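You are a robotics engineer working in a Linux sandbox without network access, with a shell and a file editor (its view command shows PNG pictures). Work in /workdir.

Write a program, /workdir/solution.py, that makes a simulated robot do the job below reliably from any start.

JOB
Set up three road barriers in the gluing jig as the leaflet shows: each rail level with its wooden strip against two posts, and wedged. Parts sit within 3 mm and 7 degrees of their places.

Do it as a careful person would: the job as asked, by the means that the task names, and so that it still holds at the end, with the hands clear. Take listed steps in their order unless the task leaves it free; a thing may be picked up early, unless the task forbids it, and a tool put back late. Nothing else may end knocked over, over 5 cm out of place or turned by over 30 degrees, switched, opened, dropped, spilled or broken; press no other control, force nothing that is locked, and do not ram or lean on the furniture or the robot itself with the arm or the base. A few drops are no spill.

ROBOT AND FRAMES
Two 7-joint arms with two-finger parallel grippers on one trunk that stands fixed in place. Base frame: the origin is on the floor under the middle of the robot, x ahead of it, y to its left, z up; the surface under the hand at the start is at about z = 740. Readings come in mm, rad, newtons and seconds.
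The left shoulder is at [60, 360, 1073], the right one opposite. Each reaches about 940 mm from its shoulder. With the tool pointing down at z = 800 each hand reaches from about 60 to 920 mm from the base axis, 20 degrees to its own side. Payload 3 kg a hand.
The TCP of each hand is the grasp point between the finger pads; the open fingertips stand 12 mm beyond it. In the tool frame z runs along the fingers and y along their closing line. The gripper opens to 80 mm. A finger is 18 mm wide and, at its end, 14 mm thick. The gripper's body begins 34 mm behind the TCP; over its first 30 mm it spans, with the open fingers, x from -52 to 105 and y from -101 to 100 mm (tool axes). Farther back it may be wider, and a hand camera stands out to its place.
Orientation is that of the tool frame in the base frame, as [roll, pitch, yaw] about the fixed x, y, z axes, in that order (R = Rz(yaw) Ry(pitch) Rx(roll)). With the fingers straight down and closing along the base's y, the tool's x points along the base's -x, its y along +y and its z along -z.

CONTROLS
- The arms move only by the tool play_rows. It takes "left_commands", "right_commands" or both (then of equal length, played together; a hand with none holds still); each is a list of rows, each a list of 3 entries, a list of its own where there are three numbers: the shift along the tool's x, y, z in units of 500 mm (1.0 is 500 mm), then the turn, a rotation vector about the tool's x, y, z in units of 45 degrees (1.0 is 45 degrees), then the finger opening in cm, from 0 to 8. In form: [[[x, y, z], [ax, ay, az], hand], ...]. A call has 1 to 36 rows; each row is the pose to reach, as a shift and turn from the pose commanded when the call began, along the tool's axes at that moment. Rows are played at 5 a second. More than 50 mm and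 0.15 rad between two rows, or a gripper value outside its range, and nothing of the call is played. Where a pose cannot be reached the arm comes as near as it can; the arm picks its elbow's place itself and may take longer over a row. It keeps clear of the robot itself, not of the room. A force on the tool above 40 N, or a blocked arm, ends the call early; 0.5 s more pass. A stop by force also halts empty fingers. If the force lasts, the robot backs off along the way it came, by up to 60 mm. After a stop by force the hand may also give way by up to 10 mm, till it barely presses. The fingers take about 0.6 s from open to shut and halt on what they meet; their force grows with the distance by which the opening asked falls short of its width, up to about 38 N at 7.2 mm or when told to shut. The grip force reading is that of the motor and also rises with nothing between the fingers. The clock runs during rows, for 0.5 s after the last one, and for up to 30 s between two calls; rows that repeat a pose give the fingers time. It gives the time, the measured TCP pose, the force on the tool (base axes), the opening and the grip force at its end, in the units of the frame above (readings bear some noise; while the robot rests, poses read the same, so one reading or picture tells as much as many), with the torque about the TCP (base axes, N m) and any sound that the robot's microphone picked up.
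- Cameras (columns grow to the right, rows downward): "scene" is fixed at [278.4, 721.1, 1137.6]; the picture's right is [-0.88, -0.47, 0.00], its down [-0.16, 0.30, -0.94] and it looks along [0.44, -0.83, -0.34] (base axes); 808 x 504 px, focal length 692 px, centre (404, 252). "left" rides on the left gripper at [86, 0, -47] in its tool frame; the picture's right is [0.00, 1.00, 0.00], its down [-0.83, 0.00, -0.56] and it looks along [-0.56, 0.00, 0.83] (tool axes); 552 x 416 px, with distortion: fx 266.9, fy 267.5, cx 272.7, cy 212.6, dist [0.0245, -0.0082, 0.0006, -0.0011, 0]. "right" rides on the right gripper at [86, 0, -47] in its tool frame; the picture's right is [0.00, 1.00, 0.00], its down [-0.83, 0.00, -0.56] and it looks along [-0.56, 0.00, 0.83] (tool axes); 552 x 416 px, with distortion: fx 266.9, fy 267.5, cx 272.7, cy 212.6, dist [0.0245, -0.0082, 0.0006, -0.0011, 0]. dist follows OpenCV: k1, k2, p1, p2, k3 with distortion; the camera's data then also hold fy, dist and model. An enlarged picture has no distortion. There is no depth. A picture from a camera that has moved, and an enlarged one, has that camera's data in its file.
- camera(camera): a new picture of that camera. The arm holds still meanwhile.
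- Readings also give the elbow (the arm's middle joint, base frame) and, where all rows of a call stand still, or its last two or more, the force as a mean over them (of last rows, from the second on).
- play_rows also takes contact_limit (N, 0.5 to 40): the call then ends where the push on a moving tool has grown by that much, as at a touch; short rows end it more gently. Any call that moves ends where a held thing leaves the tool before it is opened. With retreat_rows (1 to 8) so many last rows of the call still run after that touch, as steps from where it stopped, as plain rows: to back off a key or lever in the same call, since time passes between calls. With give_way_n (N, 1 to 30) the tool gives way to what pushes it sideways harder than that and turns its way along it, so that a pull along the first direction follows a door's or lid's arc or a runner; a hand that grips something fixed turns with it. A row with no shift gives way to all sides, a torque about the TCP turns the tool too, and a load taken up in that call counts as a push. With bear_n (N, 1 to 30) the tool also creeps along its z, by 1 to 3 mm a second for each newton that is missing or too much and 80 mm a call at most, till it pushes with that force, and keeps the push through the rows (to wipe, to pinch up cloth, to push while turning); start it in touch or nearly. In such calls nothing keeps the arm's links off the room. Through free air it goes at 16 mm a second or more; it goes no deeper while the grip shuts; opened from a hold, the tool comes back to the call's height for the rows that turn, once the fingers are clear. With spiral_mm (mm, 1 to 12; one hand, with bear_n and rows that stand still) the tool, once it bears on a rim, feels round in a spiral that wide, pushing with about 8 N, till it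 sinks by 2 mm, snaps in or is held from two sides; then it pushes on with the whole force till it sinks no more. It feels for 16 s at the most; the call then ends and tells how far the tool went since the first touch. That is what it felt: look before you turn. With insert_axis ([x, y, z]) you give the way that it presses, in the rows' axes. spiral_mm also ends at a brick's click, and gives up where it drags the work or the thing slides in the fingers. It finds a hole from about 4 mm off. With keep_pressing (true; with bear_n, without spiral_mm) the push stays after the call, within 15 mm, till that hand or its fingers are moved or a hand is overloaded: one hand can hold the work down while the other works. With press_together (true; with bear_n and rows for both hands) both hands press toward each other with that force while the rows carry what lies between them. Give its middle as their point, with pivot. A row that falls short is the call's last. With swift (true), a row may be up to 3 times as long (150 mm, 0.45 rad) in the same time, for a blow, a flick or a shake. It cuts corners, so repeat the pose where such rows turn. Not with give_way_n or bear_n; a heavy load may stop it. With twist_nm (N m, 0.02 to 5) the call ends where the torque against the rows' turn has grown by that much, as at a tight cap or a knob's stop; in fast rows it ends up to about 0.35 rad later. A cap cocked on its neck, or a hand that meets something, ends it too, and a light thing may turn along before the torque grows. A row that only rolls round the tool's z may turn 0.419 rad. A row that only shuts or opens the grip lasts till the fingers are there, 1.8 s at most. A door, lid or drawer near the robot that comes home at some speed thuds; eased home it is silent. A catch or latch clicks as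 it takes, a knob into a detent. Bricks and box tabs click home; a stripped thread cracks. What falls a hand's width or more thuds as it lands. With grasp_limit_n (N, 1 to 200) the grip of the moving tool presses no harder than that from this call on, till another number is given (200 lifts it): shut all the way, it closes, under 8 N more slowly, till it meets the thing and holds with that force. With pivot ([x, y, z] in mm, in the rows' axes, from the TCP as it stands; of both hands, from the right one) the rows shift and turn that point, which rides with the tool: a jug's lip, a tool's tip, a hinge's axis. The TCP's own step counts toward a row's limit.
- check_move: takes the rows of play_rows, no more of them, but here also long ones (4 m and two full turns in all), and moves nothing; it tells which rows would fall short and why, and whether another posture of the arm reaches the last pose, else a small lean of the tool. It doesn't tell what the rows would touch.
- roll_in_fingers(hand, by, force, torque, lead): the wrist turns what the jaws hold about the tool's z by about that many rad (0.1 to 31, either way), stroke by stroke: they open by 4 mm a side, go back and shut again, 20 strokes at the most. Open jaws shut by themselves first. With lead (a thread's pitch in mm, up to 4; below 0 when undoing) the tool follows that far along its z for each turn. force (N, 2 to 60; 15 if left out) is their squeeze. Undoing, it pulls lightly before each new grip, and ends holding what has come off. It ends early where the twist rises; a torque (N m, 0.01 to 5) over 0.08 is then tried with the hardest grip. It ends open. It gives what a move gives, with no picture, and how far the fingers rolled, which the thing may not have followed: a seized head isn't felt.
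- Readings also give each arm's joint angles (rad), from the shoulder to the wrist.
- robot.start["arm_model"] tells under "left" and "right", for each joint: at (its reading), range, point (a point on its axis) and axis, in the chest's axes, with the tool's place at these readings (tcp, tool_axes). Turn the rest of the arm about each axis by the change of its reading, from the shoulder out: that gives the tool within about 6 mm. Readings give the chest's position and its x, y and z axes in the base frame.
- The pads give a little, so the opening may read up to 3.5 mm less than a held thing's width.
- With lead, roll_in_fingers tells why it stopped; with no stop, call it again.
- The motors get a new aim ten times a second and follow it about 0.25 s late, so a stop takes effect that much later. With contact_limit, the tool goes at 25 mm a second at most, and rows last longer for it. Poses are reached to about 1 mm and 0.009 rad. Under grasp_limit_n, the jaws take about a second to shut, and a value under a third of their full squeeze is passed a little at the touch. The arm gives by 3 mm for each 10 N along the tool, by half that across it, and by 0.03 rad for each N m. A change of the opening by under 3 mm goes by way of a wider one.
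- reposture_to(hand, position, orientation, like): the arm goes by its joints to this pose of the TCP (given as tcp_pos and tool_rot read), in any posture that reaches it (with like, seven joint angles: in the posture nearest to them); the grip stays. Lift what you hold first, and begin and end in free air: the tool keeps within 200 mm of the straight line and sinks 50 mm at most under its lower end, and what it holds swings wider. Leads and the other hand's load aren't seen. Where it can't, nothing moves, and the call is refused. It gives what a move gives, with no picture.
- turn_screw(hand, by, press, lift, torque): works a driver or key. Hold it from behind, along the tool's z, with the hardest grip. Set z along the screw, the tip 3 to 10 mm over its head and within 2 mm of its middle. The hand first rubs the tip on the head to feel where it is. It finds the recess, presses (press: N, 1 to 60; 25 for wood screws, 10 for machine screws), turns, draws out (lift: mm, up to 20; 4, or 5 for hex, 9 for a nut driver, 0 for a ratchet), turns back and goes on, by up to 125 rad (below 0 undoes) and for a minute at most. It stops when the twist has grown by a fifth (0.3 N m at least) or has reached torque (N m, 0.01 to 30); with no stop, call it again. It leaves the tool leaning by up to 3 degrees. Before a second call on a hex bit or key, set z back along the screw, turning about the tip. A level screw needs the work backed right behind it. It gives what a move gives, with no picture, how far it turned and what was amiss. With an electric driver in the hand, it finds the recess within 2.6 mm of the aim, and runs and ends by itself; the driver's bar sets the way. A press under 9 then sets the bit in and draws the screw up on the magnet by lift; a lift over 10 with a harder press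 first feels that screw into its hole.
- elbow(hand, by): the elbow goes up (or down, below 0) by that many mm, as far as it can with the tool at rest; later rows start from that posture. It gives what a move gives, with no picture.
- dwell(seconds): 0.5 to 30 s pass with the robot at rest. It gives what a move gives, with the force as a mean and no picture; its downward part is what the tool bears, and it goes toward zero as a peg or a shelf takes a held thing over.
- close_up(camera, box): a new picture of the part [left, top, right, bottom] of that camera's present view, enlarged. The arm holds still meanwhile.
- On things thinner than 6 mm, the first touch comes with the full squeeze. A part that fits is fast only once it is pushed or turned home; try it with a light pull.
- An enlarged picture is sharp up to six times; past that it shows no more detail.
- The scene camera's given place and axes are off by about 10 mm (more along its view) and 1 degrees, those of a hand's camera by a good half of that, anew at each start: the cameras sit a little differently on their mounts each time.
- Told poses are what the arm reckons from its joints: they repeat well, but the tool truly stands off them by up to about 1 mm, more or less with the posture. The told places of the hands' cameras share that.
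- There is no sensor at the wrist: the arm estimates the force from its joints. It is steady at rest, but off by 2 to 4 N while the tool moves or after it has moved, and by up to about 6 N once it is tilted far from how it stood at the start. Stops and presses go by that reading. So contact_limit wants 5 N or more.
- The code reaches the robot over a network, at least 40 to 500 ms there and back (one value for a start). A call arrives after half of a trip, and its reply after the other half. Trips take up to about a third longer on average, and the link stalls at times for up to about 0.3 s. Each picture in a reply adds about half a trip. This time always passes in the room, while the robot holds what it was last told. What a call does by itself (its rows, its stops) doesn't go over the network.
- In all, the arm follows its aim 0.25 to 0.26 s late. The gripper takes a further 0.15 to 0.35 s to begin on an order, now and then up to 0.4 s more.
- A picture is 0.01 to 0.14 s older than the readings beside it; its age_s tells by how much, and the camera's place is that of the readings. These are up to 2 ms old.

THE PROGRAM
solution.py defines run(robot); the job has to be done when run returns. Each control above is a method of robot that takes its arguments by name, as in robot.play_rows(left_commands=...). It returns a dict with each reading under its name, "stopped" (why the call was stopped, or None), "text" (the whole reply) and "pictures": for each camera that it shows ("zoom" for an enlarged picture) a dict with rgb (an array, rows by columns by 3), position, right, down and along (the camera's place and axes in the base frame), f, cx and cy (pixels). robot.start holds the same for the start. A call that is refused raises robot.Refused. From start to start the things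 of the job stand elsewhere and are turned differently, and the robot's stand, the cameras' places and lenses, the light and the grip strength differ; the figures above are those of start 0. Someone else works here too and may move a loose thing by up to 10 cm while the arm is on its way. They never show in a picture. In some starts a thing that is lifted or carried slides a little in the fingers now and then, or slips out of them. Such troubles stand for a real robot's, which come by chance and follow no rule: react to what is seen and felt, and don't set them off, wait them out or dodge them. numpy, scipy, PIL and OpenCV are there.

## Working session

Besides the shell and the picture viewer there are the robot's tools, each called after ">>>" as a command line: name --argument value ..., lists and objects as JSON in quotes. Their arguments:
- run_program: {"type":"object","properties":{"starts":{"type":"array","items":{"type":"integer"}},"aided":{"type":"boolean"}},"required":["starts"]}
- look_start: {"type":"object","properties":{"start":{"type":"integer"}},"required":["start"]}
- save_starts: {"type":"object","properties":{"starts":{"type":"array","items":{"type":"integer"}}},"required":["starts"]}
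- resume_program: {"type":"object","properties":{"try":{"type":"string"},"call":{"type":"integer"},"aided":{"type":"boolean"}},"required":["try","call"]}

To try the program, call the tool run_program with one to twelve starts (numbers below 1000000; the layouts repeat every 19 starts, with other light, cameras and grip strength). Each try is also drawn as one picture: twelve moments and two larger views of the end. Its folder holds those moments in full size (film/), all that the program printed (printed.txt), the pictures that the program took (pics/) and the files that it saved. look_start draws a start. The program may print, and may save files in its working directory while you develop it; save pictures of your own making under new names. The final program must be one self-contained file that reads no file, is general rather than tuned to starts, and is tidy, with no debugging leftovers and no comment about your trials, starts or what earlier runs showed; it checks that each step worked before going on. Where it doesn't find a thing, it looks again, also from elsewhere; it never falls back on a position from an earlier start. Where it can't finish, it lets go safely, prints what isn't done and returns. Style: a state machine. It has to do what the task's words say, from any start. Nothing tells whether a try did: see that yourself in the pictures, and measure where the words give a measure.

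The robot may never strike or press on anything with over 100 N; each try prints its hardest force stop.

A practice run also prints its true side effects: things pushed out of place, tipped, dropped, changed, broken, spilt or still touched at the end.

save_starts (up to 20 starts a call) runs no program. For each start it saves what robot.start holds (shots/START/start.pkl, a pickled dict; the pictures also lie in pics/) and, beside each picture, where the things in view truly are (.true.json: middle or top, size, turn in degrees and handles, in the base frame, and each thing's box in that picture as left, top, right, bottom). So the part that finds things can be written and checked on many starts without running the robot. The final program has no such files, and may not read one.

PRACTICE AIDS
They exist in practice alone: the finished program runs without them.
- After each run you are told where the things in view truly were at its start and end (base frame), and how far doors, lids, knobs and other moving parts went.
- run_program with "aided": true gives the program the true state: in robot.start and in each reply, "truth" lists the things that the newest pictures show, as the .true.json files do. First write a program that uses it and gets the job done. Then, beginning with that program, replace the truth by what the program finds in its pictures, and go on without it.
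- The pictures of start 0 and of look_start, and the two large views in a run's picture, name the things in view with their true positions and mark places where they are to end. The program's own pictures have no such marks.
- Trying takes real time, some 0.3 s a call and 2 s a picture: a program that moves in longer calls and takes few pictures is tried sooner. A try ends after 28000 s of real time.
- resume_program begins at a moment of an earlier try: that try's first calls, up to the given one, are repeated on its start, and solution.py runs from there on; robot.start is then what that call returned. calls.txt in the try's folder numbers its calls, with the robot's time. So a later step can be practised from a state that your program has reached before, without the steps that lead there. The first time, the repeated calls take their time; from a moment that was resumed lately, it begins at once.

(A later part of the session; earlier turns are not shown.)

>>> run_program --starts '[8]' --aided true

```text
start 8: the program ran to its end; ended at 271 s after 229 calls; force stops 0; side effects: none; picture: runs/009_start8/film.png
truly, at the start (base frame, mm): gluing jig middle [640.0, -70.0, 763.0], turned -90.0 degrees; large barrier post middle [506.0, 349.0, 759.0], turned 82.0 degrees; large barrier post middle [570.0, 203.0, 767.0], turned -93.0 degrees; large barrier rail middle [477.0, -262.0, 743.0], turned -94.0 degrees; red wedge middle [573.0, 130.0, 774.0], turned -90.0 degrees; large barrier post middle [611.0, 382.0, 759.0], turned -137.0 degrees; large barrier post middle [645.0, 236.0, 767.0], turned 35.0 degrees; large barrier rail middle [603.0, -345.0, 764.0], turned -91.0 degrees; red wedge middle [638.0, 130.0, 774.0], turned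 -90.0 degrees; large barrier post middle [733.0, 376.0, 759.0], turned -34.0 degrees; large barrier post middle [775.0, 242.0, 759.0], turned -116.0 degrees; large barrier rail middle [648.0, -346.0, 764.0], turned -91.0 degrees; red wedge middle [774.0, 161.0, 766.0], turned -121.0 degrees; finished sample barrier middle [721.0, -347.0, 767.0], turned -91.0 degrees; rail board middle [643.0, -345.0, 754.0], turned -91.0 degrees; post board middle [640.0, 205.0, 755.0], turned -90.0 degrees
truly, at the end (base frame, mm): gluing jig middle [640.0, -70.0, 763.0], turned -90.0 degrees; large barrier post middle [652.0, -139.0, 776.0], turned -90.0 degrees; large barrier post middle [716.0, -139.0, 776.0], turned -90.0 degrees; large barrier rail middle [477.0, -262.0, 743.0], turned -94.0 degrees; red wedge middle [573.0, 130.0, 774.0], turned -90.0 degrees; large barrier post middle [611.0, 382.0, 759.0], turned -137.0 degrees; large barrier post middle [716.0, 0.0, 776.0], turned -90.0 degrees; large barrier rail middle [603.0, -345.0, 764.0], turned -91.0 degrees; red wedge middle [638.0, 130.0, 774.0], turned -90.0 degrees; large barrier post middle [733.0, 376.0, 759.0], turned -34.0 degrees; large barrier post middle [775.0, 242.0, 759.0], turned -116.0 degrees; large barrier rail middle [648.0, -346.0, 764.0], turned -91.0 degrees; red wedge middle [774.0, 161.0, 766.0], turned -121.0 degrees; rail board middle [643.0, -345.0, 754.0], turned -91.0 degrees; green rag middle [627.0, 476.0, 761.0], its own corners [[631.0, 537.0, 742.0], [545.0, 501.0, 742.0], [701.0, 497.0, 764.0], [729.0, 489.0, 741.0]], 24% lying open; post board middle [640.0, 205.0, 755.0], turned -90.0 degrees
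Trouble in set_in: the left arm fell short of its aim
Trouble in recover: the left arm fell short of its aim
Trouble in set_down: the post is not seen in the fingers
Trouble in set_down: the post is not seen in the fingers
Trouble in set_down: the post is not seen in the fingers
Trouble in set_down: the post is not seen in the fingers
Trouble in set_down: the post is not seen in the fingers
Trouble in set_down: the post is not seen in the fingers
Trouble in set_down: the post is not seen in the fingers
Trouble in set_down: the post is not seen in the fingers
Trouble in set_down: the post is not seen in the fingers
Trouble in set_down: the post is not seen in the fingers
Trouble in set_down: the post is not seen in the fingers
Trouble in set_down: the post is not seen in the fingers
Trouble in set_down: the post is not seen in the fingers
Trouble in set_down: the post is not seen in the fingers
Trouble in set_down: the post is not seen in the fingers
Trouble in set_down: the post is not seen in the fingers
Trouble in set_down: the post is not seen in the fingers
Trouble in set_down: the post is not seen in the fingers
Trouble in set_down: the post is not seen in the fingers
Trouble in set_down: the post is not seen in the fingers
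Trouble in set_down: the post is not seen in the fingers
Trouble in set_down: the post is not seen in the fingers
Trouble in set_down: the post is not seen in the fingers
Trouble in set_down: the post is not seen in the fingers
Trouble in set_down: the post is not seen in the fingers
Trouble in set_down: the post is not seen in the fingers
Trouble in set_down: the post is not seen in the fingers
Trouble in set_down: the post is not seen in the fingers
Not done: 4 of 6 posts are not in place.
Not done: 3 of 3 rails are not in place.
Not done: 3 of 3 wedges are not in place.
real s 234 troubles 30
```

```bash
cd /workdir && wc -l runs/009_start8/log.txt; grep -E '^ *[0-9]+ +[0-9]+ [A-Z]' runs/009_start8/log.txt | grep -v 'CHOOSE\|VERIFY\|SET_IN' | cut -c1-200 | head -70; grep -m1 -A24 FETCH runs/009_start8/log.txt | cut -c1-170
```

```text
337 runs/009_start8/log.txt
  0    0 CALIBRATE
 34   36 FIND_FIXTURES
 40   45 SURVEY
 78   87 FETCH right post [569.3 204.2 766.6] tilt 0.0 yaw -3.0 | true d 1.5 tilt 0 yaw -3.0 cost 3 grip [ 0.  0. 34.] w22 open 36 lean 0 place 0 goal [ 716. -139.  757.]
102  116 FETCH left post [644.1 237.5 766.6] tilt 0.0 yaw -234.6 | true d 1.8 tilt 0 yaw 125.0 cost 6 grip [ 0.  1. 33.] w22 open 36 lean 10 place 1 goal [716.   1. 757.]
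121  141 FETCH left post [505.2 349.7 758.7] tilt 0.0 yaw -187.4 | true d 1.1 tilt 0 yaw 172.0 cost 10 grip [ 0.  2. 33.] w22 open 36 lean 30 place 2 goal [ 652. -139.  757.]
142  167 TROUBLE the left arm fell short of its aim
142  167 RECOVER
143  169 TROUBLE the left arm fell short of its aim
143  169 RECOVER
144  169 PUT_AWAY
144  169 SET_DOWN
146  173 TROUBLE the post is not seen in the fingers
146  173 RECOVER
147  173 PUT_AWAY
147  174 SET_DOWN
149  175 TROUBLE the post is not seen in the fingers
149  175 RECOVER
150  176 PUT_AWAY
150  176 SET_DOWN
152  178 TROUBLE the post is not seen in the fingers
152  178 RECOVER
153  178 PUT_AWAY
153  178 SET_DOWN
155  180 TROUBLE the post is not seen in the fingers
155  180 RECOVER
156  180 PUT_AWAY
156  180 SET_DOWN
158  182 TROUBLE the post is not seen in the fingers
158  182 RECOVER
159  182 PUT_AWAY
159  182 SET_DOWN
161  184 TROUBLE the post is not seen in the fingers
161  184 RECOVER
162  184 PUT_AWAY
162  184 SET_DOWN
164  186 TROUBLE the post is not seen in the fingers
164  186 RECOVER
165  186 PUT_AWAY
165  186 SET_DOWN
167  188 TROUBLE the post is not seen in the fingers
167  188 RECOVER
168  188 PUT_AWAY
168  189 SET_DOWN
170  190 TROUBLE the post is not seen in the fingers
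170  190 RECOVER
171  191 PUT_AWAY
171  191 SET_DOWN
173  192 TROUBLE the post is not seen in the fingers
173  192 RECOVER
174  193 PUT_AWAY
174  193 SET_DOWN
176  195 TROUBLE the post is not seen in the fingers
176  195 RECOVER
177  195 PUT_AWAY
177  195 SET_DOWN
179  197 TROUBLE the post is not seen in the fingers
179  197 RECOVER
180  197 PUT_AWAY
180  198 SET_DOWN
182  199 TROUBLE the post is not seen in the fingers
182  199 RECOVER
183  199 PUT_AWAY
183  200 SET_DOWN
185  201 TROUBLE the post is not seen in the fingers
185  201 RECOVER
186  202 PUT_AWAY
186  202 SET_DOWN
188  203 TROUBLE the post is not seen in the fingers
188  203 RECOVER
 78   87 FETCH right post [569.3 204.2 766.6] tilt 0.0 yaw -3.0 | true d 1.5 tilt 0 yaw -3.0 cost 3 grip [ 0.  0. 34.] w22 open 36 lean 0 place 0 goal [ 716. -139.  757.]
 80   91    recheck True 0.84 post [570.1 203.8 766.6] tilt 0.0 yaw -2.7 | true d 0.9 tilt 0 yaw -3.0
 81   91    grip right 36.5 -> 36.9 F [-1.2  0.   2.9]
 82   93    feel right False short [ 0.3 -0.3 -0.7] F [ 0.  -0.5  3.6] w 36.9
 83   94    grip right 0.0 -> 22.0 F [-0.5  0.4  3.9]
 84   95    feel right False short [ 0.9 -0.5 -0.9] F [-1.7  0.   0.4] w 22.0
 85   96 SET_IN
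 87   99      register 0.86 jig [640.2 -69.5 765.8] tilt 0.0 yaw 0.2 | true d 2.9 tilt 0 yaw 0.0 moved 0.4 0.0
 87   99      measure_load 0.76 post [ 717.2 -138.9  841.7] tilt 1.4 yaw 0.3 | true d 1.3 tilt 0 yaw 0.0 moved 1.3 1.5
 88  102    feel right False short [ 0.5 -0.4 -0.3] F [-1.5  1.5  2.2] w 22.0
 89  102      register 0.90 jig [640.2 -69.6 765.7] tilt 0.0 yaw 0.2 | true d 2.8 tilt 0 yaw 0.0 moved 0.5 0.0
 89  102      measure_load 0.73 post [ 717.1 -139.4  785.9] tilt 0.3 yaw 0.5 | true d 1.1 tilt 1 yaw 0.0 moved 0.4 0.2
 90  103    feel right stopped in row 3 (right hand): the force on the tool changed short [-0.1 -0.3  4.6] F [-1.7  0.6  2.2] w 22.0
 91  104      register 0.90 jig [640.1 -69.4 765.8] tilt 0.0 yaw 0.1 | true d 2.9 tilt 0 yaw 0.0 moved 0.3 0.0
 91  104      measure_load 0.81 post [ 716.6 -139.6  779.5] tilt 0.4 yaw 0.1 | true d 1.0 tilt 1 yaw 0.0 moved 0.5 0.3
 92  106    feel right False short [-0.4 -0.4  0. ] F [-1.8  0.4  0.1] w 22.0
 93  107      register 0.86 jig [640.2 -69.4 766. ] tilt 0.0 yaw 0.2 | true d 3.1 tilt 0 yaw 0.0 moved 0.5 0.1
 93  107      measure_load 0.77 post [ 716.1 -138.8  812. ] tilt 0.0 yaw 0.1 | true d 0.3 tilt 1 yaw 0.0 moved 0.8 0.5
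 94  108    feel right False short [ 0.  -0.9  0.3] F [0.  2.5 2. ] w 22.0
 95  109      register 0.90 jig [640.4 -69.6 765.9] tilt 0.1 yaw 0.2 | true d 2.9 tilt 0 yaw 0.0 moved 0.6 0.1
 95  109      measure_load 0.76 post [ 716.7 -139.8  787. ] tilt 0.0 yaw 0.0 | true d 1.2 tilt 1 yaw 0.0 moved 0.3 0.0
 96  110    feel right stopped in row 3 (right hand): the force on the tool changed short [ 0.1 -0.3  1.9] F [-0.7  1.5  2. ] w 22.0
 97  111      register 0.92 jig [640.2 -69.5 765.7] tilt 0.1 yaw 0.2 | true d 2.7 tilt 0 yaw 0.0 moved 0.3 0.1
 97  111      measure_load 0.76 post [ 716.6 -140.2  777.4] tilt 2.0 yaw 0.2 | true d 1.9 tilt 1 yaw 0.0 moved 1.4 2.1
 98  112    grip right 29.9 -> 30.1 F [-0.7  1.4  1.7]
```

```bash
cd /workdir; ls; wc -l src/* dev/*
```

```text
dev
pics
runs
shots
solution.py
src
start0
   189 src/a_geom.py
   162 src/b_models.py
   290 src/c_vision.py
    97 src/d_arms.py
   151 src/e_rig.py
   190 src/f_bench.py
   275 src/g_plan.py
   512 src/h_job.py
  1859 dev/all.py
    43 dev/ba.py
     5 dev/build.sh
    13 dev/ed.py
    32 dev/fitjig.py
    41 dev/fitparts.py
    33 dev/lib.py
    14 dev/mont.py
    34 dev/replay.py
    70 dev/shapefit.py
    65 dev/wrap.py
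    49 dev/xlib.py
  4124 total
```

```bash
cd /workdir; cat src/a_geom.py src/b_models.py
```

```text
"""Sets up three road barriers in the gluing jig: six posts, three rails, three wedges.

Every part is found by fitting its solid model to the hand cameras' pictures, carried by a
grasp that is checked against a model of the bench, measured again in the fingers, set in
by touch and looked at once more before the state machine goes on.
Lengths are in mm; a pose is a 4 x 4 matrix.
"""
import itertools
from collections import namedtuple

import cv2
import numpy as np
from scipy.optimize import least_squares
from scipy.spatial import ConvexHull, cKDTree
from scipy.spatial.transform import Rotation

# ---------------------------------------------------------------- poses

EX, EY, EZ = np.eye(3)


def pose(rot=None, at=(0, 0, 0)):
    out = np.eye(4)
    if rot is not None:
        out[:3, :3] = rot
    out[:3, 3] = at
    return out


def shift(x=0.0, y=0.0, z=0.0):
    return pose(None, (x, y, z))


def spin(vector):
    """The rotation matrix of a rotation vector."""
    return cv2.Rodrigues(np.asarray(vector, float))[0]


def about(axis, degrees):
    return spin(np.radians(degrees) * np.asarray(axis, float))


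def rotvec(rot):
    return Rotation.from_matrix(rot).as_rotvec()


def inverse(frame):
    return pose(frame[:3, :3].T, -frame[:3, :3].T @ frame[:3, 3])


def carry(frame, points):
    return np.asarray(points, float) @ frame[:3, :3].T + frame[:3, 3]


def unit(vector):
    return vector / np.maximum(np.linalg.norm(vector, axis=-1, keepdims=True), 1e-12)


def cross(a, b):
    return a[..., [1, 2, 0]] * b[..., [2, 0, 1]] - a[..., [2, 0, 1]] * b[..., [1, 2, 0]]


def apart(a, b):
    """How far two poses lie apart, in mm and degrees."""
    cosine = (np.sum(a[:3, :3] * b[:3, :3]) - 1) / 2
    return np.linalg.norm(a[:3, 3] - b[:3, 3]), np.degrees(np.arccos(np.clip(cosine, -1, 1)))


def heading(vector):
    return np.degrees(np.arctan2(vector[1], vector[0]))


def turned(frame, rot, centre):
    """The pose after a turn about a point of the room."""
    return pose(rot, centre - rot @ centre) @ frame


# ---------------------------------------------------------------- solid models

def block(xs, ys, zs):
    return np.array(list(itertools.product(xs, ys, zs)), float)


def prism(profile, axis, ends):
    """A convex profile drawn out along an axis."""
    return np.array([np.insert(np.array(p, float), axis, end) for p in profile for end in ends])


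class Solid:
    """A convex piece of one material."""

    def __init__(self, corners, material):
        self.corners, self.material = corners, material
        planes = ConvexHull(corners).equations
        self.planes = planes[np.sort(np.unique(planes.round(4) + 0.0, axis=0, return_index=True)[1])]
        self.touching = np.abs(corners @ self.planes[:, :3].T + self.planes[:, 3]) < 1e-3

    def edges(self):
        shared = self.touching.astype(int) @ self.touching.T
        return list(zip(*np.nonzero(np.triu(shared, 1) >= 2)))

    def skin(self, step):
        """Points spread over all faces."""
        points = [self.corners]
        for i, j in self.edges():
            count = int(np.linalg.norm(self.corners[j] - self.corners[i]) / step) + 2
            points.append(np.linspace(self.corners[i], self.corners[j], count))
        for plane, on in zip(self.planes, self.touching.T):
            rim = self.corners[on]
            u = unit(rim[1] - rim[0])
            axes = np.array([u, cross(plane[:3], u)])
            flat = (rim - rim[0]) @ axes.T
            grid = block(*(np.arange(lo + step / 2, hi, step) for lo, hi in zip(flat.min(0), flat.max(0))), [0])
            if len(grid):
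                grid = rim[0] + grid[:, :2] @ axes
                points.append(grid[(grid @ self.planes[:, :3].T + self.planes[:, 3]).max(1) < 1e-3])
        return np.vstack(points)


class Shape:
    """A union of convex solids, with sample points on the edges that a camera can see."""

    def __init__(self, pieces, step, skin_step=3.0, most=60):
        self.solids = [Solid(*piece) for piece in pieces]
        self.materials = np.array([s.material for s in self.solids])
        self.corners = np.vstack([s.corners for s in self.solids])
        self.low, self.high = self.corners.min(0), self.corners.max(0)
        self.middle = (self.low + self.high) / 2
        self.radius = np.linalg.norm(self.high - self.middle)
        self.box = block(*zip(self.low, self.high))
        self.planes = np.vstack([s.planes for s in self.solids]).astype(np.float32)
        self.first = np.cumsum([0] + [len(s.planes) for s in self.solids[:-1]])
        self._sample_edges(step, most)
        skin = np.vstack([s.skin(skin_step) for s in self.solids])
        self.skin = skin[np.unique((skin / min(skin_step / 2, 1.5)).round(), axis=0, return_index=True)[1]]

    def gaps(self, points):
        """For each point and solid, about how far the point lies outside it."""
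        heights = points.astype(np.float32) @ self.planes[:, :3].T + self.planes[:, 3]
        return np.maximum.reduceat(heights, self.first, axis=1)

    def _sample_edges(self, step, most):
        ends, shares, base = [], [], 0
        for solid in self.solids:
            for i, j in solid.edges():
                length = np.linalg.norm(solid.corners[j] - solid.corners[i])
                count = min(int(np.ceil((length / step) ** 0.8)), most) if length > min(1.5 * step, 2.2) else 0
                ends += [(base + i, base + j)] * count
                shares += [(k + 0.7) / (count + 0.4) for k in range(count)]
            base += len(solid.corners)
        ends, shares = np.array(ends), np.array(shares)[:, None]
        a, b = self.corners[ends[:, 0]], self.corners[ends[:, 1]]
        points, along = a + shares * (b - a), unit(b - a)
        u = unit(cross(along, np.array([0.31, 0.57, 0.76])))
        v = cross(along, u)
        names = np.unique(self.materials, return_inverse=True)[1]
        ring = []
        for angle in np.linspace(0, 2 * np.pi, 24, endpoint=False):
            gaps = self.gaps(points + 0.15 * (np.cos(angle) * u + np.sin(angle) * v))
            ring.append(np.where(gaps.min(1) < 0, names[gaps.argmin(1)], -1))
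        ring = np.array(ring)
        filled = (ring >= 0).sum(0)
        mixed = ((ring >= 0) & (ring != ring.max(0))).any(0)
        keep = (filled < 23) & (mixed | (np.abs(filled - 12) > 1))
        self.points, self.along = points[keep], along[keep]
        self.ends, self.shares = ends[keep], shares[keep]

    def _spans(self, points, eye, grow):
        """Where the rays from the eye enter and leave each solid; 1 is at the point."""
        normals, offsets = self.planes[:, :3], self.planes[:, 3] - np.float32(grow)
        start = normals @ eye.astype(np.float32) + offsets
        rate = (points - eye).astype(np.float32) @ normals.T
        rate[np.abs(rate) < 1e-6] = 1e-6
        when = -start / rate
        return (np.maximum.reduceat(np.where(rate < 0, when, 0), self.first, axis=1),
                np.minimum.reduceat(np.where(rate > 0, when, 9), self.first, axis=1))

    def hides(self, points, eye, grow=-0.04):
        """Which of the points this shape hides from the eye; all in its own frame."""
        enter, leave = self._spans(points, eye, grow)
        return (enter < np.minimum(leave, 1)).any(1)

    def shows(self, points, eye):
        """The material that the eye sees in the direction of each point, or an empty name."""
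        enter, leave = self._spans(points, eye, 0.0)
        enter[enter >= leave] = 9
        return np.where(enter.min(1) < 9, self.materials[enter.argmin(1)], "")


# ---------------------------------------------------------------- the things of the job

JIG_TOP, BOARD_TOP = 17.4, 8.0
ROWS = (-52.0, 12.0, 76.0)
WEDGE_HOLDERS, RAIL_HOLDERS = (-59.7, 5.3, 70.3), (-85.0, -40.0, 5.0)
POST_Y, RAIL_X, RAIL_Z, WEDGE_X = 70.0, -15.0, 26.75, -18.3


def moved(pieces, x=0.0, y=0.0, z=0.0):
    return [(corners + (x, y, z), material) for corners, material in pieces]


def mirrored(profile):
    return [(a, side * b) for a, b in profile for side in (-1, 1)]


def post_pieces():
    """Origin under the middle of the foot, x along the web, z up."""
    foot = np.vstack([block((-19.5, 19.5), (-19.5, 19.5), (0, 2.9)), block((-17, 17), (-17, 17), (6.8,))])
    flange = prism(mirrored([(11.25, 5.65), (9.6, 5.65), (8.6, 1.6)]), 2, (6.8, 37.2))
    web = block((-8.6, 8.6), (-1.6, 1.6), (6.8, 37.2))
    return [(foot, "dark"), (flange, "grey"), (flange * (-1, 1, 1), "grey"), (web, "grey")]


def rail_pieces():
    """Origin in the middle, x toward the wooden strip, y along the rail."""
    half = prism([(-0.7, 0), (-0.7, 10.5), (-2.2, 10.5), (-3.3, 5.0), (-2.05, 0)], 1, (-105, 105))
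    back = block((-0.7, -0.4), (-105, 105), (-10.5, 10.5))
    strip = prism(mirrored([(-0.4, 5.46), (2.2, 5.46), (3.3, 4.36)]), 1, (-105, 105))
    return [(half, "blue"), (half * (1, 1, -1), "blue"), (back, "dark"), (strip, "brown")]


def wedge_pieces():
    """Origin under the straight face, which looks along x; the thin end is down."""
    return [(prism([(0, 0), (-8.4, 0), (-13.9, 52), (0, 52)], 1, (-12, 12)), "red")]


def socket_pieces():
    side = prism([(12.4, 0), (16.9, 0), (16.9, 14.4), (14.4, 14.4), (12.4, 12.4)], 0, (-19.4, 4.6))
    back = prism([(-19.4, 0), (-9.8, 0), (-11.4, 18.9), (-13.7, 21.8), (-19.4, 21.8)], 1, (-12.4, 12.4))
    lip = prism([(4.6, 0), (0, 0), (0, 10.35), (1.5, 11.85), (4.6, 11.85)], 1, (-12.4, 12.4))
    return [(corners, "wood") for corners in (side, side * (1, -1, 1), back, lip)]


def fork_pieces(seat):
    top = seat + 13.5
    prong = prism([(3.5, seat), (7.6, seat), (7.6, top), (5.5, top), (3.5, top - 2)], 1, (94.2, 109.4))
    end = prism([(105.4, seat), (109.4, seat), (109.4, top), (107.4, top), (105.4, top - 2)], 0, (-3.5, 3.5))
    fork = (block((-7.6, 7.6), (94.2, 109.4), (0, seat)), prong, prong * (-1, 1, 1), end)
    return [(corners * (1, side, 1), "wood") for corners in fork for side in (-1, 1)]


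def pocket_pieces():
    profile = [(19.95, 0), (23.6, 0), (23.6, 4.9), (21.45, 4.9), (19.95, 3.4)]
    wall = np.array([(r, side * r, z) for r, z in profile for side in (-1, 1)])
    return [(wall @ about(EZ, turn).T, "wood") for turn in (0, 90, 180, 270)]


def jaw_pieces():
    """The fingertips of the fully open gripper as its own camera sees them, in the tool frame."""
    profile = [(8.6, -5.1), (8.6, 9.2), (7.7, 11.3), (5.6, 12.2), (-7.8, 12.2), (-10.8, 9.2), (-10.8, -5.1)]
    return [(prism(profile, 1, (side * inner, side * outer)), material) for side in (-1, 1)
            for inner, outer, material in ((40.8, 49.5, "dark"), (49.5, 54.35, "grey"))]


def plate(half_x, half_y, bottom, top):
    return [(block((-half_x, half_x), (-half_y, half_y), (bottom, top)), "wood")]


def pair(pieces):
    return moved(pieces, y=-POST_Y) + moved(pieces, y=POST_Y)


def in_rows(pieces, xs, y, z):
    return [piece for x in xs for piece in moved(pieces, x, y, z)]


JIG_PLATE = plate(109.7, 119.75, 4.0, JIG_TOP)
JIG_ROW = pair(pocket_pieces()) + moved(fork_pieces(16.3), RAIL_X) + moved(socket_pieces(), WEDGE_X)
SHAPES = {
    "post": Shape(post_pieces(), 1.6, 2.5),
    "rail": Shape(rail_pieces(), 0.9, 2.5, 30),
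    "wedge": Shape(wedge_pieces(), 1.0, 2.5),
    "sample": Shape(pair(post_pieces()) + moved(rail_pieces(), -14.55, 0, RAIL_Z), 3.0),
    "jig": Shape(JIG_PLATE + in_rows(JIG_ROW, ROWS, 0, JIG_TOP), 9.0, 3.5),
    "jig plate": Shape(JIG_PLATE, 3.0, 20.0),
    "post board": Shape(plate(104.7, 109.7, 0, BOARD_TOP)
                        + in_rows(socket_pieces(), WEDGE_HOLDERS, -75, BOARD_TOP), 5.0, 3.5),
    "rail board": Shape(plate(104.8, 119.8, 0, BOARD_TOP)
                        + in_rows(fork_pieces(6.0), RAIL_HOLDERS, 0, BOARD_TOP), 5.0, 3.5),
    "leaflet": Shape([(prism([(0, 7), (149, 265), (151.6, 263.5), (2.6, 5.5)], 1, (-210, 210)), "paper")], 3.0, 8.0),
    "jaws": Shape(jaw_pieces(), 1.0, 20.0),
}
HALF_TURNS = {"post": pose(about(EZ, 180)), "rail": pose(about(EX, 180))}
PLACES = ([("post", shift(x, y, JIG_TOP)) for x in ROWS[::-1] for y in (-POST_Y, POST_Y)]
          + [("rail", shift(x + RAIL_X, 0, JIG_TOP + RAIL_Z)) for x in ROWS[::-1]]
          + [("wedge", shift(x + WEDGE_X, 0, JIG_TOP)) for x in ROWS[::-1]])
HOLDERS = ([("post board", "wedge", shift(x, -75, BOARD_TOP)) for x in WEDGE_HOLDERS]
           + [("rail board", "rail", shift(x, 0, BOARD_TOP + 16.5)) for x in RAIL_HOLDERS])

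# The gripper in the tool frame; a finger's y counts outward from the face of its pad.
FINGER = Shape([(prism([(side * x, z) for x, z in ((9.3, -5.5), (9.3, 10.0), (7.0, 12.3)) for side in (-1, 1)],
                       1, (0, 14.4)), "dark"),
                (np.vstack([block((-9.3, 9.3), (0, 14.4), (3,)), block((-10.5, 10.5), (0, 26.5), (-22, -36))]),
                 "grey")], 50.0, 4.0)
GRIPPER = Shape([(corners, "grey") for corners in (
    np.vstack([block((-20, 20), (-101, 101), (-34,)), block((-32, 32), (-103, 103), (-85, -112))]),
    block((-53, 0), (-17, 17), (-80, -44)),
    prism([(92, -46), (107, -68), (28, -102), (28, -82), (68, -60)], 1, (-14, 14)),
    prism([48 * about(EZ, turn)[0, :2] for turn in range(0, 360, 45)], 2, (-112, -330)),
    prism([96 * about(EZ, turn)[0, :2] for turn in range(0, 360, 45)], 2, (-112, -152)))], 50.0, 9.0)


class Thing:
    """A shape at a pose."""

    def __init__(self, kind, frame, shape=None):
        self.kind, self.frame, self.shape = kind, frame, shape or SHAPES[kind]
        self.views = []

    @property
    def middle(self):
        return carry(self.frame, self.shape.middle)

    @property
    def box(self):
        return carry(self.frame, self.shape.box)

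    @property
    def skin(self):
        return carry(self.frame, self.shape.skin)

    @property
    def bottom(self):
        return carry(self.frame, self.shape.corners)[:, 2].min()

    def at(self, frame):
        return Thing(self.kind, frame, self.shape)

    def gaps(self, points):
        return self.shape.gaps(carry(inverse(self.frame), points)).min(1)

    def hides(self, points, eye, grow):
        rays = unit(points - eye)
        near = np.linalg.norm(cross(rays, self.middle - eye), axis=1) < self.shape.radius + grow
        if near.any():
            back = inverse(self.frame)
            near[near] = self.shape.hides(carry(back, points[near]), carry(back, eye), grow)
        return near


def alike(kind, frame):
    """All poses in which a part looks the same."""
    return [frame, frame @ HALF_TURNS[kind]] if kind in HALF_TURNS else [frame]


def miss(kind, frame, goal):
    """How far a part's middle is from a goal and how far it is turned, in mm and degrees."""
    middle = shift(*SHAPES[kind].middle)
    return min((apart(twin @ middle, goal @ middle) for twin in alike(kind, frame)), key=lambda m: m[1])
```

```bash
cd /workdir; cat src/c_vision.py src/d_arms.py
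```

```text
# ---------------------------------------------------------------- pictures

COLOURS = ("red", "blue", "dark", "wood", "paper")

# How stiffly a fit is tied to its first pose: three shifts, then three turns.
FREE = np.diag([0.02, 0.02, 0.02, 5.0, 5.0, 5.0])
FLAT = np.diag([0.02, 0.02, 1e5, 1e9, 1e9, 5.0])
UNTURNED = np.diag([0.02, 0.02, 0.02, 1e9, 1e9, 1e9])


def ramp(values, zero, one):
    return np.clip((values - zero) / (one - zero), 0, 1)


def camera_pose(picture):
    u, _, v = np.linalg.svd(np.array([picture["right"], picture["down"], picture["along"]]).T)
    return pose(u @ v, picture["position"])


def colour_cast(rgb):
    """The tint of the grey bench in a picture."""
    pixels = cv2.blur(rgb, (5, 5))[::4, ::4].reshape(-1, 3) + 1.0
    tints = (pixels / pixels.mean(1, keepdims=True))[pixels.mean(1) > 60]
    cast = np.ones(3)
    for width in (0.25, 0.1, 0.05):
        near = np.abs(tints - cast).max(1) < width
        cast = np.median(tints[near], axis=0) if near.any() else cast
    return cast


class View:
    """An undistorted picture with its camera's pose and the parts of the robot that were in the way."""

    def __init__(self, picture, hand, mount, cast, blockers):
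        self.hand, self.cast, self.blockers = hand, cast, blockers
        self.rgb, self.f = np.asarray(picture["rgb"], np.uint8), float(picture["f"])
        self.centre = np.array([picture["cx"], picture["cy"]]) - 0.5
        if "dist" in picture:
            plain, lens = (np.array([[self.f, 0, self.centre[0]], [0, f, self.centre[1]], [0, 0, 1]])
                           for f in (self.f, picture["fy"]))
            maps = cv2.initUndistortRectifyMap(lens, np.array(picture["dist"], float), None, plain,
                                               self.rgb.shape[1::-1], cv2.CV_32FC1)
            self.rgb = cv2.remap(self.rgb, *maps, cv2.INTER_LINEAR, borderMode=cv2.BORDER_REPLICATE)
        self.size = np.array(self.rgb.shape[1::-1])
        self.told = camera_pose(picture)
        self.frame = self.told @ mount
        self.tone = cv2.GaussianBlur(16 * np.sqrt(self.rgb + np.float32(8)), (0, 0), 0.8)
        self._colours, self._layers = None, {}

    @property
    def eye(self):
        return self.frame[:3, 3]

    def without_blockers(self):
        self.blockers = []
        return self

    def project(self, points):
        seen = (points - self.eye) @ self.frame[:3, :3]
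        return self.centre + self.f * seen[..., :2] / np.maximum(seen[..., 2:], 1e-3)

    def scale(self, points):
        """Pixels for each mm at these points."""
        return self.f / np.maximum((points - self.eye) @ self.frame[:3, 2], 20.0)

    def covers(self, pixels, border=3):
        return ((pixels > border) & (pixels < self.size - 1 - border)).all(-1)

    def ground(self, pixels, height):
        """Where the rays through these pixels come down to a height."""
        flat = (np.asarray(pixels, float) - self.centre) / self.f
        rays = flat @ self.frame[:3, :2].T + self.frame[:3, 2]
        return self.eye + rays * (height - self.eye[2]) / np.minimum(rays[..., 2:], -0.05)

    def read(self, image, points):
        """The image's values at a two-dimensional array of points of the room."""
        return cv2.remap(image, self.project(points).astype(np.float32), None, cv2.INTER_LINEAR,
                         borderMode=cv2.BORDER_REPLICATE)

    def open_to(self, points, others=()):
        """Which points lie in the picture with nothing known in front of them."""
        clear = self.covers(self.project(points))
        for things, grow in ((self.blockers, 0.8), (others, -0.4)):
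            for thing in things:
                if clear.any():
                    clear[clear] = ~thing.hides(points[clear], self.eye, grow)
        return clear

    @property
    def colours(self):
        """For each material, how much each pixel looks like it, from 0 to 255."""
        if self._colours is None:
            r, g, b = cv2.split(cv2.GaussianBlur(self.rgb / self.cast.astype(np.float32), (0, 0), 0.8))
            light, warmth = np.percentile(g[::4, ::4], 70), (r - b) / (r + b + 40)
            redness, yellowness = (r - g) / (r + g + 30), (g - b) / (np.abs(r - b) + 10)
            greenness = ramp((g - np.maximum(r, b)) / (g + 30), 0.04, 0.1)
            masks = {
                "red": ramp(redness, 0.18, 0.3) * ramp(redness - yellowness, 0.1, 0.18),
                "blue": ramp(warmth, -0.17, -0.27),
                "dark": ramp(r / light, 0.58, 0.3) * ramp(np.abs(warmth), 0.34, 0.22) * (1 - greenness),
                "wood": ramp(warmth, 0.08, 0.13) * ramp(redness, 0.3, 0.22) * ramp(redness, -0.02, 0.0),
                "paper": ramp(g / light, 0.85, 1.1) * ramp(warmth, 0.0, 0.02) * ramp(warmth, 0.13, 0.09),
                "cloth": np.maximum(greenness, ramp(redness, 0.17, 0.24) * ramp(redness - yellowness, 0.16, 0.1)),
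            }
            self._colours = {name: (255 * mask).astype(np.uint8) for name, mask in masks.items()}
        return self._colours

    def layers(self, shrink):
        """A smaller stack of images: edges in eight directions, then the materials' colours."""
        if shrink not in self._layers:
            size = tuple(int(n) for n in np.round(self.size / shrink))
            tone = cv2.resize(self.tone, size, interpolation=cv2.INTER_AREA)
            dx, dy = (cv2.Sobel(tone, -1, *order, scale=0.125) for order in ((1, 0), (0, 1)))
            cos, sin = (dx * dx - dy * dy).sum(2), 2 * (dx * dy).sum(2)
            power = np.hypot(cos, sin) + 1e-6
            edges = [np.maximum((cos * np.cos(angle) + sin * np.sin(angle)) / power, 0) ** 3 * power / (power + 50)
                     for angle in np.arange(8, dtype=np.float32) * np.float32(np.pi / 4)]
            edges = [cv2.blur(cv2.dilate(edge, np.ones((3, 3))), (3, 3)) for edge in edges]
            colours = [cv2.resize(self.colours[name], size, interpolation=cv2.INTER_AREA) / np.float32(255)
                       for name in COLOURS]
            stack = np.array(edges + colours, np.float32)
            stack[:, cv2.resize(self.outline(self.blockers), size) > 0] = 0.25
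            stack[:, [0, -1]] = stack[:, :, [0, -1]] = 0.25
            self._layers = {shrink: stack}
        return self._layers[shrink]

    def outline(self, things, grow=1):
        """A mask of the pixels that these things cover."""
        mask = np.zeros(self.rgb.shape[:2], np.uint8)
        for thing in things:
            for solid in thing.shape.solids:
                corners = carry(thing.frame, solid.corners)
                if ((corners - self.eye) @ self.frame[:3, 2]).min() > 5:
                    cv2.fillConvexPoly(mask, cv2.convexHull(self.project(corners).round().astype(np.int32)), 1)
        return cv2.dilate(mask, np.ones((2 * grow + 1, 2 * grow + 1), np.uint8))


class Edges:
    """The points on a thing's edges that face a camera, and the material that shows to either side."""

    def __init__(self, thing, view, gap, most=10000):
        shape, eye = thing.shape, carry(inverse(thing.frame), view.eye)
        chosen = np.argsort(np.arange(len(shape.points)) * 0.618034 % 1)[:most]
        points, along = shape.points[chosen], shape.along[chosen]
        across = cross(along, unit(points - eye))
        facing = (np.linalg.norm(across, axis=1) > 0.25) & ~shape.hides(points, eye)
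        points, along, across = points[facing], along[facing], unit(across[facing])
        self.sides = np.stack([shape.shows(points + way * gap * across, eye) for way in (-1, 1)], axis=1)
        self.points = carry(thing.frame, points)
        self.along, self.across = along @ thing.frame[:3, :3].T, across @ thing.frame[:3, :3].T
        self.view, self.gap = view, gap
        self.colours = [name for name in COLOURS if name in shape.materials]

    def keep(self, chosen):
        self.points, self.along, self.across, self.sides = (
            values[chosen] for values in (self.points, self.along, self.across, self.sides))

    @property
    def probes(self):
        return self.points[:, None] + self.gap * np.array([[-1], [1]]) * self.across[:, None]

    @property
    def weights(self):
        """Outlines count fully, creases less, and those of the rail's rounded faces hardly."""
        creases = np.where(np.isin(self.sides[:, 0], ("blue", "brown")), 0.08, 0.4)
        return np.where(self.sides[:, 0] != self.sides[:, 1], 1.0, creases)

    def search(self, reach):
        """How far across each edge the picture's best matching edge lies, in mm, and its strength."""
        view, pixel = self.view, 1 / self.view.scale(self.points)[:, None]
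        half = int(max(3, reach / np.median(pixel)))
        steps = np.arange(-half - 2, half + 3)
        lines = self.points[:, None] + (steps * pixel)[..., None] * self.across[:, None]
        tone = sum(view.read(view.tone, lines + (way * pixel * self.along)[:, None]) for way in (-2, 0, 2)) / 3
        slope = np.linalg.norm(tone[:, 2:] - tone[:, :-2], axis=2) / 2
        before, here, after = slope[:, :-2], slope[:, 1:-1], slope[:, 2:]
        merit = (here >= before) * (here > after) * here / (here + 8) * np.exp(-(steps[2:-2] / half) ** 2)
        for name in self.colours:
            way = np.diff((self.sides == name).astype(int), axis=1)
            share = view.read(view.colours[name], lines) / 255
            merit = merit * np.where(way != 0, 0.3 + np.maximum(way * (share[:, 4:] - share[:, :-4]), -0.25), 1)
        best = np.arange(len(merit)), merit.argmax(1)
        nudge = (before[best] - after[best]) / np.minimum(2 * (before[best] - 2 * here[best] + after[best]), -1e-6)
        return (steps[2:-2][best[1]] + np.clip(nudge, -0.5, 0.5)) * pixel[:, 0], here[best] * (merit[best] > 0)


def measure(thing, view, reach, others=()):
    """Edge points in the thing's frame, the normals of the planes in which the camera sees them, and weights."""
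    edges = Edges(thing, view, 1.2 / view.scale(thing.middle))
    edges.keep(view.open_to(edges.points, others))
    if len(edges.points) < 5:
        return np.zeros((0, 3)), np.zeros((0, 3)), np.zeros(0)
    offsets, strengths = edges.search(reach)
    normals = unit(cross(edges.along, edges.points + offsets[:, None] * edges.across - view.eye))
    return carry(inverse(thing.frame), edges.points), normals, edges.weights * ramp(strengths, 2.0, 6.0)


def fit(thing, views, reaches, hold=FREE, others=()):
    """The thing, moved so that its edges lie on those in the views; hold ties it to its present pose."""
    first, frame = thing, thing.frame
    for reach in reaches:
        parts = []
        for view in views:
            points, normals, weights = measure(thing.at(frame), view, reach, others)
            blur = np.hypot(0.12, 0.45 / view.scale(carry(frame, points)))
            parts.append((points, normals, normals @ view.eye, weights * (0.2 / blur) ** 2, blur))
        points, normals, offsets, weights, blur = (np.concatenate(values) for values in zip(*parts))
        for width in (1.0, 0.5, 0.25, 0.15):
            placed, middle = carry(frame, points), carry(frame, thing.shape.middle)
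            errors = (placed * normals).sum(1) - offsets
            trust = weights / (1 + (errors / np.maximum(width * reach, blur)) ** 2)
            slopes = np.hstack([normals, cross(placed - middle, normals)])
            gone = np.r_[middle - first.middle, rotvec(frame[:3, :3] @ first.frame[:3, :3].T)]
            step = np.linalg.solve((slopes.T * trust) @ slopes + hold + 10 * FREE,
                                   -(slopes.T * trust) @ errors - hold @ gone)
            frame = shift(*step[:3]) @ turned(frame, spin(step[3:]), middle)
    return thing.at(frame)


def judge(thing, views, others=()):
    """How well the views bear a thing out (0 to 1), and the largest share of it that one of them shows."""
    merits, shares = [], []
    for view in views:
        pixel = 1 / view.scale(thing.middle)
        edges = Edges(thing, view, max(0.6, 1.5 * pixel))
        clear = view.open_to(edges.points, others)
        if clear.sum() < 10:
            continue
        edges.keep(clear)
        offsets, strengths = edges.search(1.2)
        found = ramp(strengths, 1.5, 4.0) * np.exp(-(offsets / (0.35 + pixel)) ** 2)
        looks = np.concatenate([view.read(view.colours[name], edges.probes)[edges.sides == name] / 255
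                                for name in edges.colours] + [[0.5]])
        merits.append(np.average(found, weights=edges.weights) * ramp(looks.mean(), 0.0, 0.65))
        shares.append(clear.mean())
    return (np.average(merits, weights=shares), max(shares)) if shares else (0.0, 0.0)


def sweep(kind, views, turns, spots, slack, resting=False, count=4):
    """Tries a shape in every turn with its middle at (or, resting, above) every spot; gives the best matches."""
    shape, found = SHAPES[kind], []
    centre = spots.mean(0)
    for turn in turns:
        lift = -EZ * ((shape.corners - shape.middle) @ turn[2]).min() * resting
        thing, merit = Thing(kind, pose(turn, centre + lift - turn @ shape.middle)), 0
        for view in views:
            stack = view.layers(max(1.0, round(2 * slack * float(view.scale(centre)) / 1.5) / 2))
            edges = Edges(thing, view, slack, 220)
            run = view.project(edges.points + 0.1 * edges.along) - view.project(edges.points)
            layers = [np.round(np.arctan2(run[:, 0], -run[:, 1]) / (np.pi / 8)).astype(int) % 8]
            points, weights = [edges.points], [edges.weights / max(edges.weights.sum(), 1)]
            own = max(np.isin(edges.sides, edges.colours).sum(), 1)
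            for name in edges.colours:
                inside = (edges.sides == name).ravel()
                points.append(edges.probes.reshape(-1, 3))
                layers.append(np.full(len(inside), 8 + COLOURS.index(name)))
                weights.append(np.where(inside, 1, -0.5 * inside.sum() / max((~inside).sum(), 1)) / own)
            merit = merit + read_layers(view, stack, np.vstack(points), np.concatenate(layers),
                                        spots - centre) @ np.concatenate(weights).astype(np.float32)
        found.append((merit.max(), thing.at(shift(*spots[merit.argmax()] - centre) @ thing.frame)))
    return [thing for _, thing in sorted(found, key=lambda pair: -pair[0])[:count]]


def read_layers(view, stack, points, layers, moves):
    """For each move of the points, what each point's own layer holds where the point is seen."""
    size = np.array(stack.shape[:0:-1])
    zoom = size / view.size
    lens = np.vstack([np.c_[np.diag(view.f * zoom), (view.centre + 0.5) * zoom], EZ]) @ view.frame[:3, :3].T
    own, moved_by = (lens @ (points - view.eye).T).astype(np.float32), (lens @ moves.T).astype(np.float32)
    seen = own[:, None] + moved_by[:, :, None]
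    depth = np.maximum(seen[2], 1)
    column, row = (np.clip(seen[k] / depth, 0, size[k] - 1).astype(np.int32) for k in (0, 1))
    return stack.ravel()[(layers.astype(np.int32) * np.int32(size[1]) + row) * np.int32(size[0]) + column]


def grid(centre, reach, step, axes=np.eye(3)):
    """Spots around a centre, as far as the reach along each axis."""
    return centre + block(*(step * np.arange(-(r // step), r // step + 1) for r in reach)) @ axes


def yaws(rests, angles):
    return [about(EZ, angle) @ rest for rest in rests for angle in angles]


def best_fit(guesses, views, reaches, hold=FREE, others=()):
    """Fits each guess; gives the best result and its merit."""
    fitted = [fit(guess, views, reaches, hold, others) for guess in guesses]
    return max(((thing, judge(thing, views, others)[0]) for thing in fitted), key=lambda pair: pair[1])


# ---------------------------------------------------------------- arms

HANDS = ("left", "right")
OTHER = {"left": "right", "right": "left"}
SIDE = {"left": 1, "right": -1}
DOWN = np.diag([-1.0, 1.0, -1.0])
OPEN = 80.0


class Trouble(Exception):
    """A step did not work out; the state machine looks again and goes on from what it sees."""


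def tool_pose(at, yaw=0.0, lean=(0, 0, 0)):
    """Fingers down, turned by yaw, then leant by a level rotation vector (degrees)."""
    return pose(spin(np.radians(lean)) @ about(EZ, yaw) @ DOWN, at)


def lean_and_yaw(tools):
    """The inverse of tool_pose for a stack of poses."""
    x, z = tools[:, :3, 0], tools[:, :3, 2]
    lean = unit(cross(-EZ, z)) * np.arccos(np.clip(-z[:, 2:], -1, 1))
    level = Rotation.from_rotvec(-lean).apply(np.array(x))
    return np.degrees(lean), np.degrees(np.arctan2(-level[:, 1], -level[:, 0]))


class Chain:
    """The kinematics of one arm with its elbow up."""

    RESERVE = np.array([0.15, 0.15, 0.0, 0.2, 0.2, 0.2, 0.3])
    LEAST_ELBOW_BEND, LEAST_WRIST_BEND = 0.72, -0.4

    def __init__(self, model, chest, side):
        self.side = side
        self.rest = np.array(model["at"])
        self.points = np.array(model["point"]) + chest
        self.axes = unit(np.array(model["axis"]))
        self.tool = pose(np.array(model["tool_axes"]).T, np.array(model["tcp"]) + chest)
        self.low, self.high = np.array(model["range"]).T + [self.RESERVE, -self.RESERVE]
        self.low[3], self.low[5] = self.LEAST_ELBOW_BEND, self.LEAST_WRIST_BEND

    def bearing(self, tools):
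        return heading((tools[:, :3, 3] - self.points[0]).T)

    def unwound(self, tools):
        """Lean and yaw, with the yaw taken on the turn that the last joint can make."""
        lean, yaw = lean_and_yaw(tools)
        middle = self.bearing(tools) + self.side * np.degrees(self.low[6] + self.high[6]) / 2
        return lean, middle + (yaw - middle + 180) % 360 - 180

    def forward(self, joints):
        count = len(joints)
        rot, at = np.tile(np.eye(3), (count, 1, 1)), np.zeros((count, 3))
        points, axes = np.zeros((2, count, 7, 3))
        for k, (point, axis) in enumerate(zip(self.points, self.axes)):
            points[:, k], axes[:, k] = rot @ point + at, rot @ axis
            angle = (joints[:, k] - self.rest[k])[:, None, None]
            skew = cross(np.eye(3), axis)
            rot = rot @ (np.eye(3) + np.sin(angle) * skew + (1 - np.cos(angle)) * (skew @ skew))
            at = points[:, k] - rot @ point
        return rot @ self.tool[:3, :3], rot @ self.tool[:3, 3] + at, points, axes

    def solve(self, tools):
        """For a stack of tool poses: the joint angles, and which poses are well in reach."""
        tools = np.asarray(tools).reshape(-1, 4, 4)
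        bearing = self.bearing(tools)
        joints = np.tile([0.0, 0.6, 0.0, 1.8, 0.0, 1.0, 0.0], (len(tools), 1))
        joints[:, 0] = -self.side * np.radians(bearing)
        joints[:, 6] = self.side * np.radians(self.unwound(tools)[1] - bearing)
        for _ in range(22):
            rot, at, points, axes = self.forward(joints)
            error = np.hstack([(tools[:, :3, 3] - at) / 400,
                               cross(rot.transpose(0, 2, 1), tools[:, :3, :3].transpose(0, 2, 1)).sum(1) / 2])
            jacobian = np.concatenate([cross(axes, at[:, None] - points) / 400, axes], axis=2)
            jacobian[:, 2] = 0
            normal = jacobian @ jacobian.transpose(0, 2, 1) + 1e-3 * np.eye(7)
            step = np.linalg.solve(normal, jacobian @ error[..., None])[..., 0]
            step /= np.maximum(1, np.abs(step).max(1, keepdims=True) / 0.4)
            joints = np.clip(joints + step, self.low, self.high)
        return joints, np.linalg.norm(error, axis=1) < 2e-3

    def forearm(self, joints):
        """Points along the wrist and forearm, for a stack of postures."""
        points = self.forward(np.atleast_2d(joints))[2]
        shares = np.linspace(0, 1, 7)[None, :, None]
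        return np.concatenate([points[:, [4]] * (1 - shares) + points[:, [3]] * shares,
                               points[:, [6]]], axis=1)

    def between(self, start, end, step=40.0, turn=7.0):
        """Evenly spaced poses after start, up to end."""
        lean, yaw = self.unwound(np.array([start, end]))
        swing = np.hypot(yaw[1] - yaw[0], np.linalg.norm(lean[1] - lean[0]))
        count = int(max(apart(start, end)[0] / step, swing / turn)) + 1
        return [tool_pose(*(a + (b - a) * k / count for a, b in ((start[:3, 3], end[:3, 3]), yaw, lean)))
                for k in range(1, count + 1)]
```

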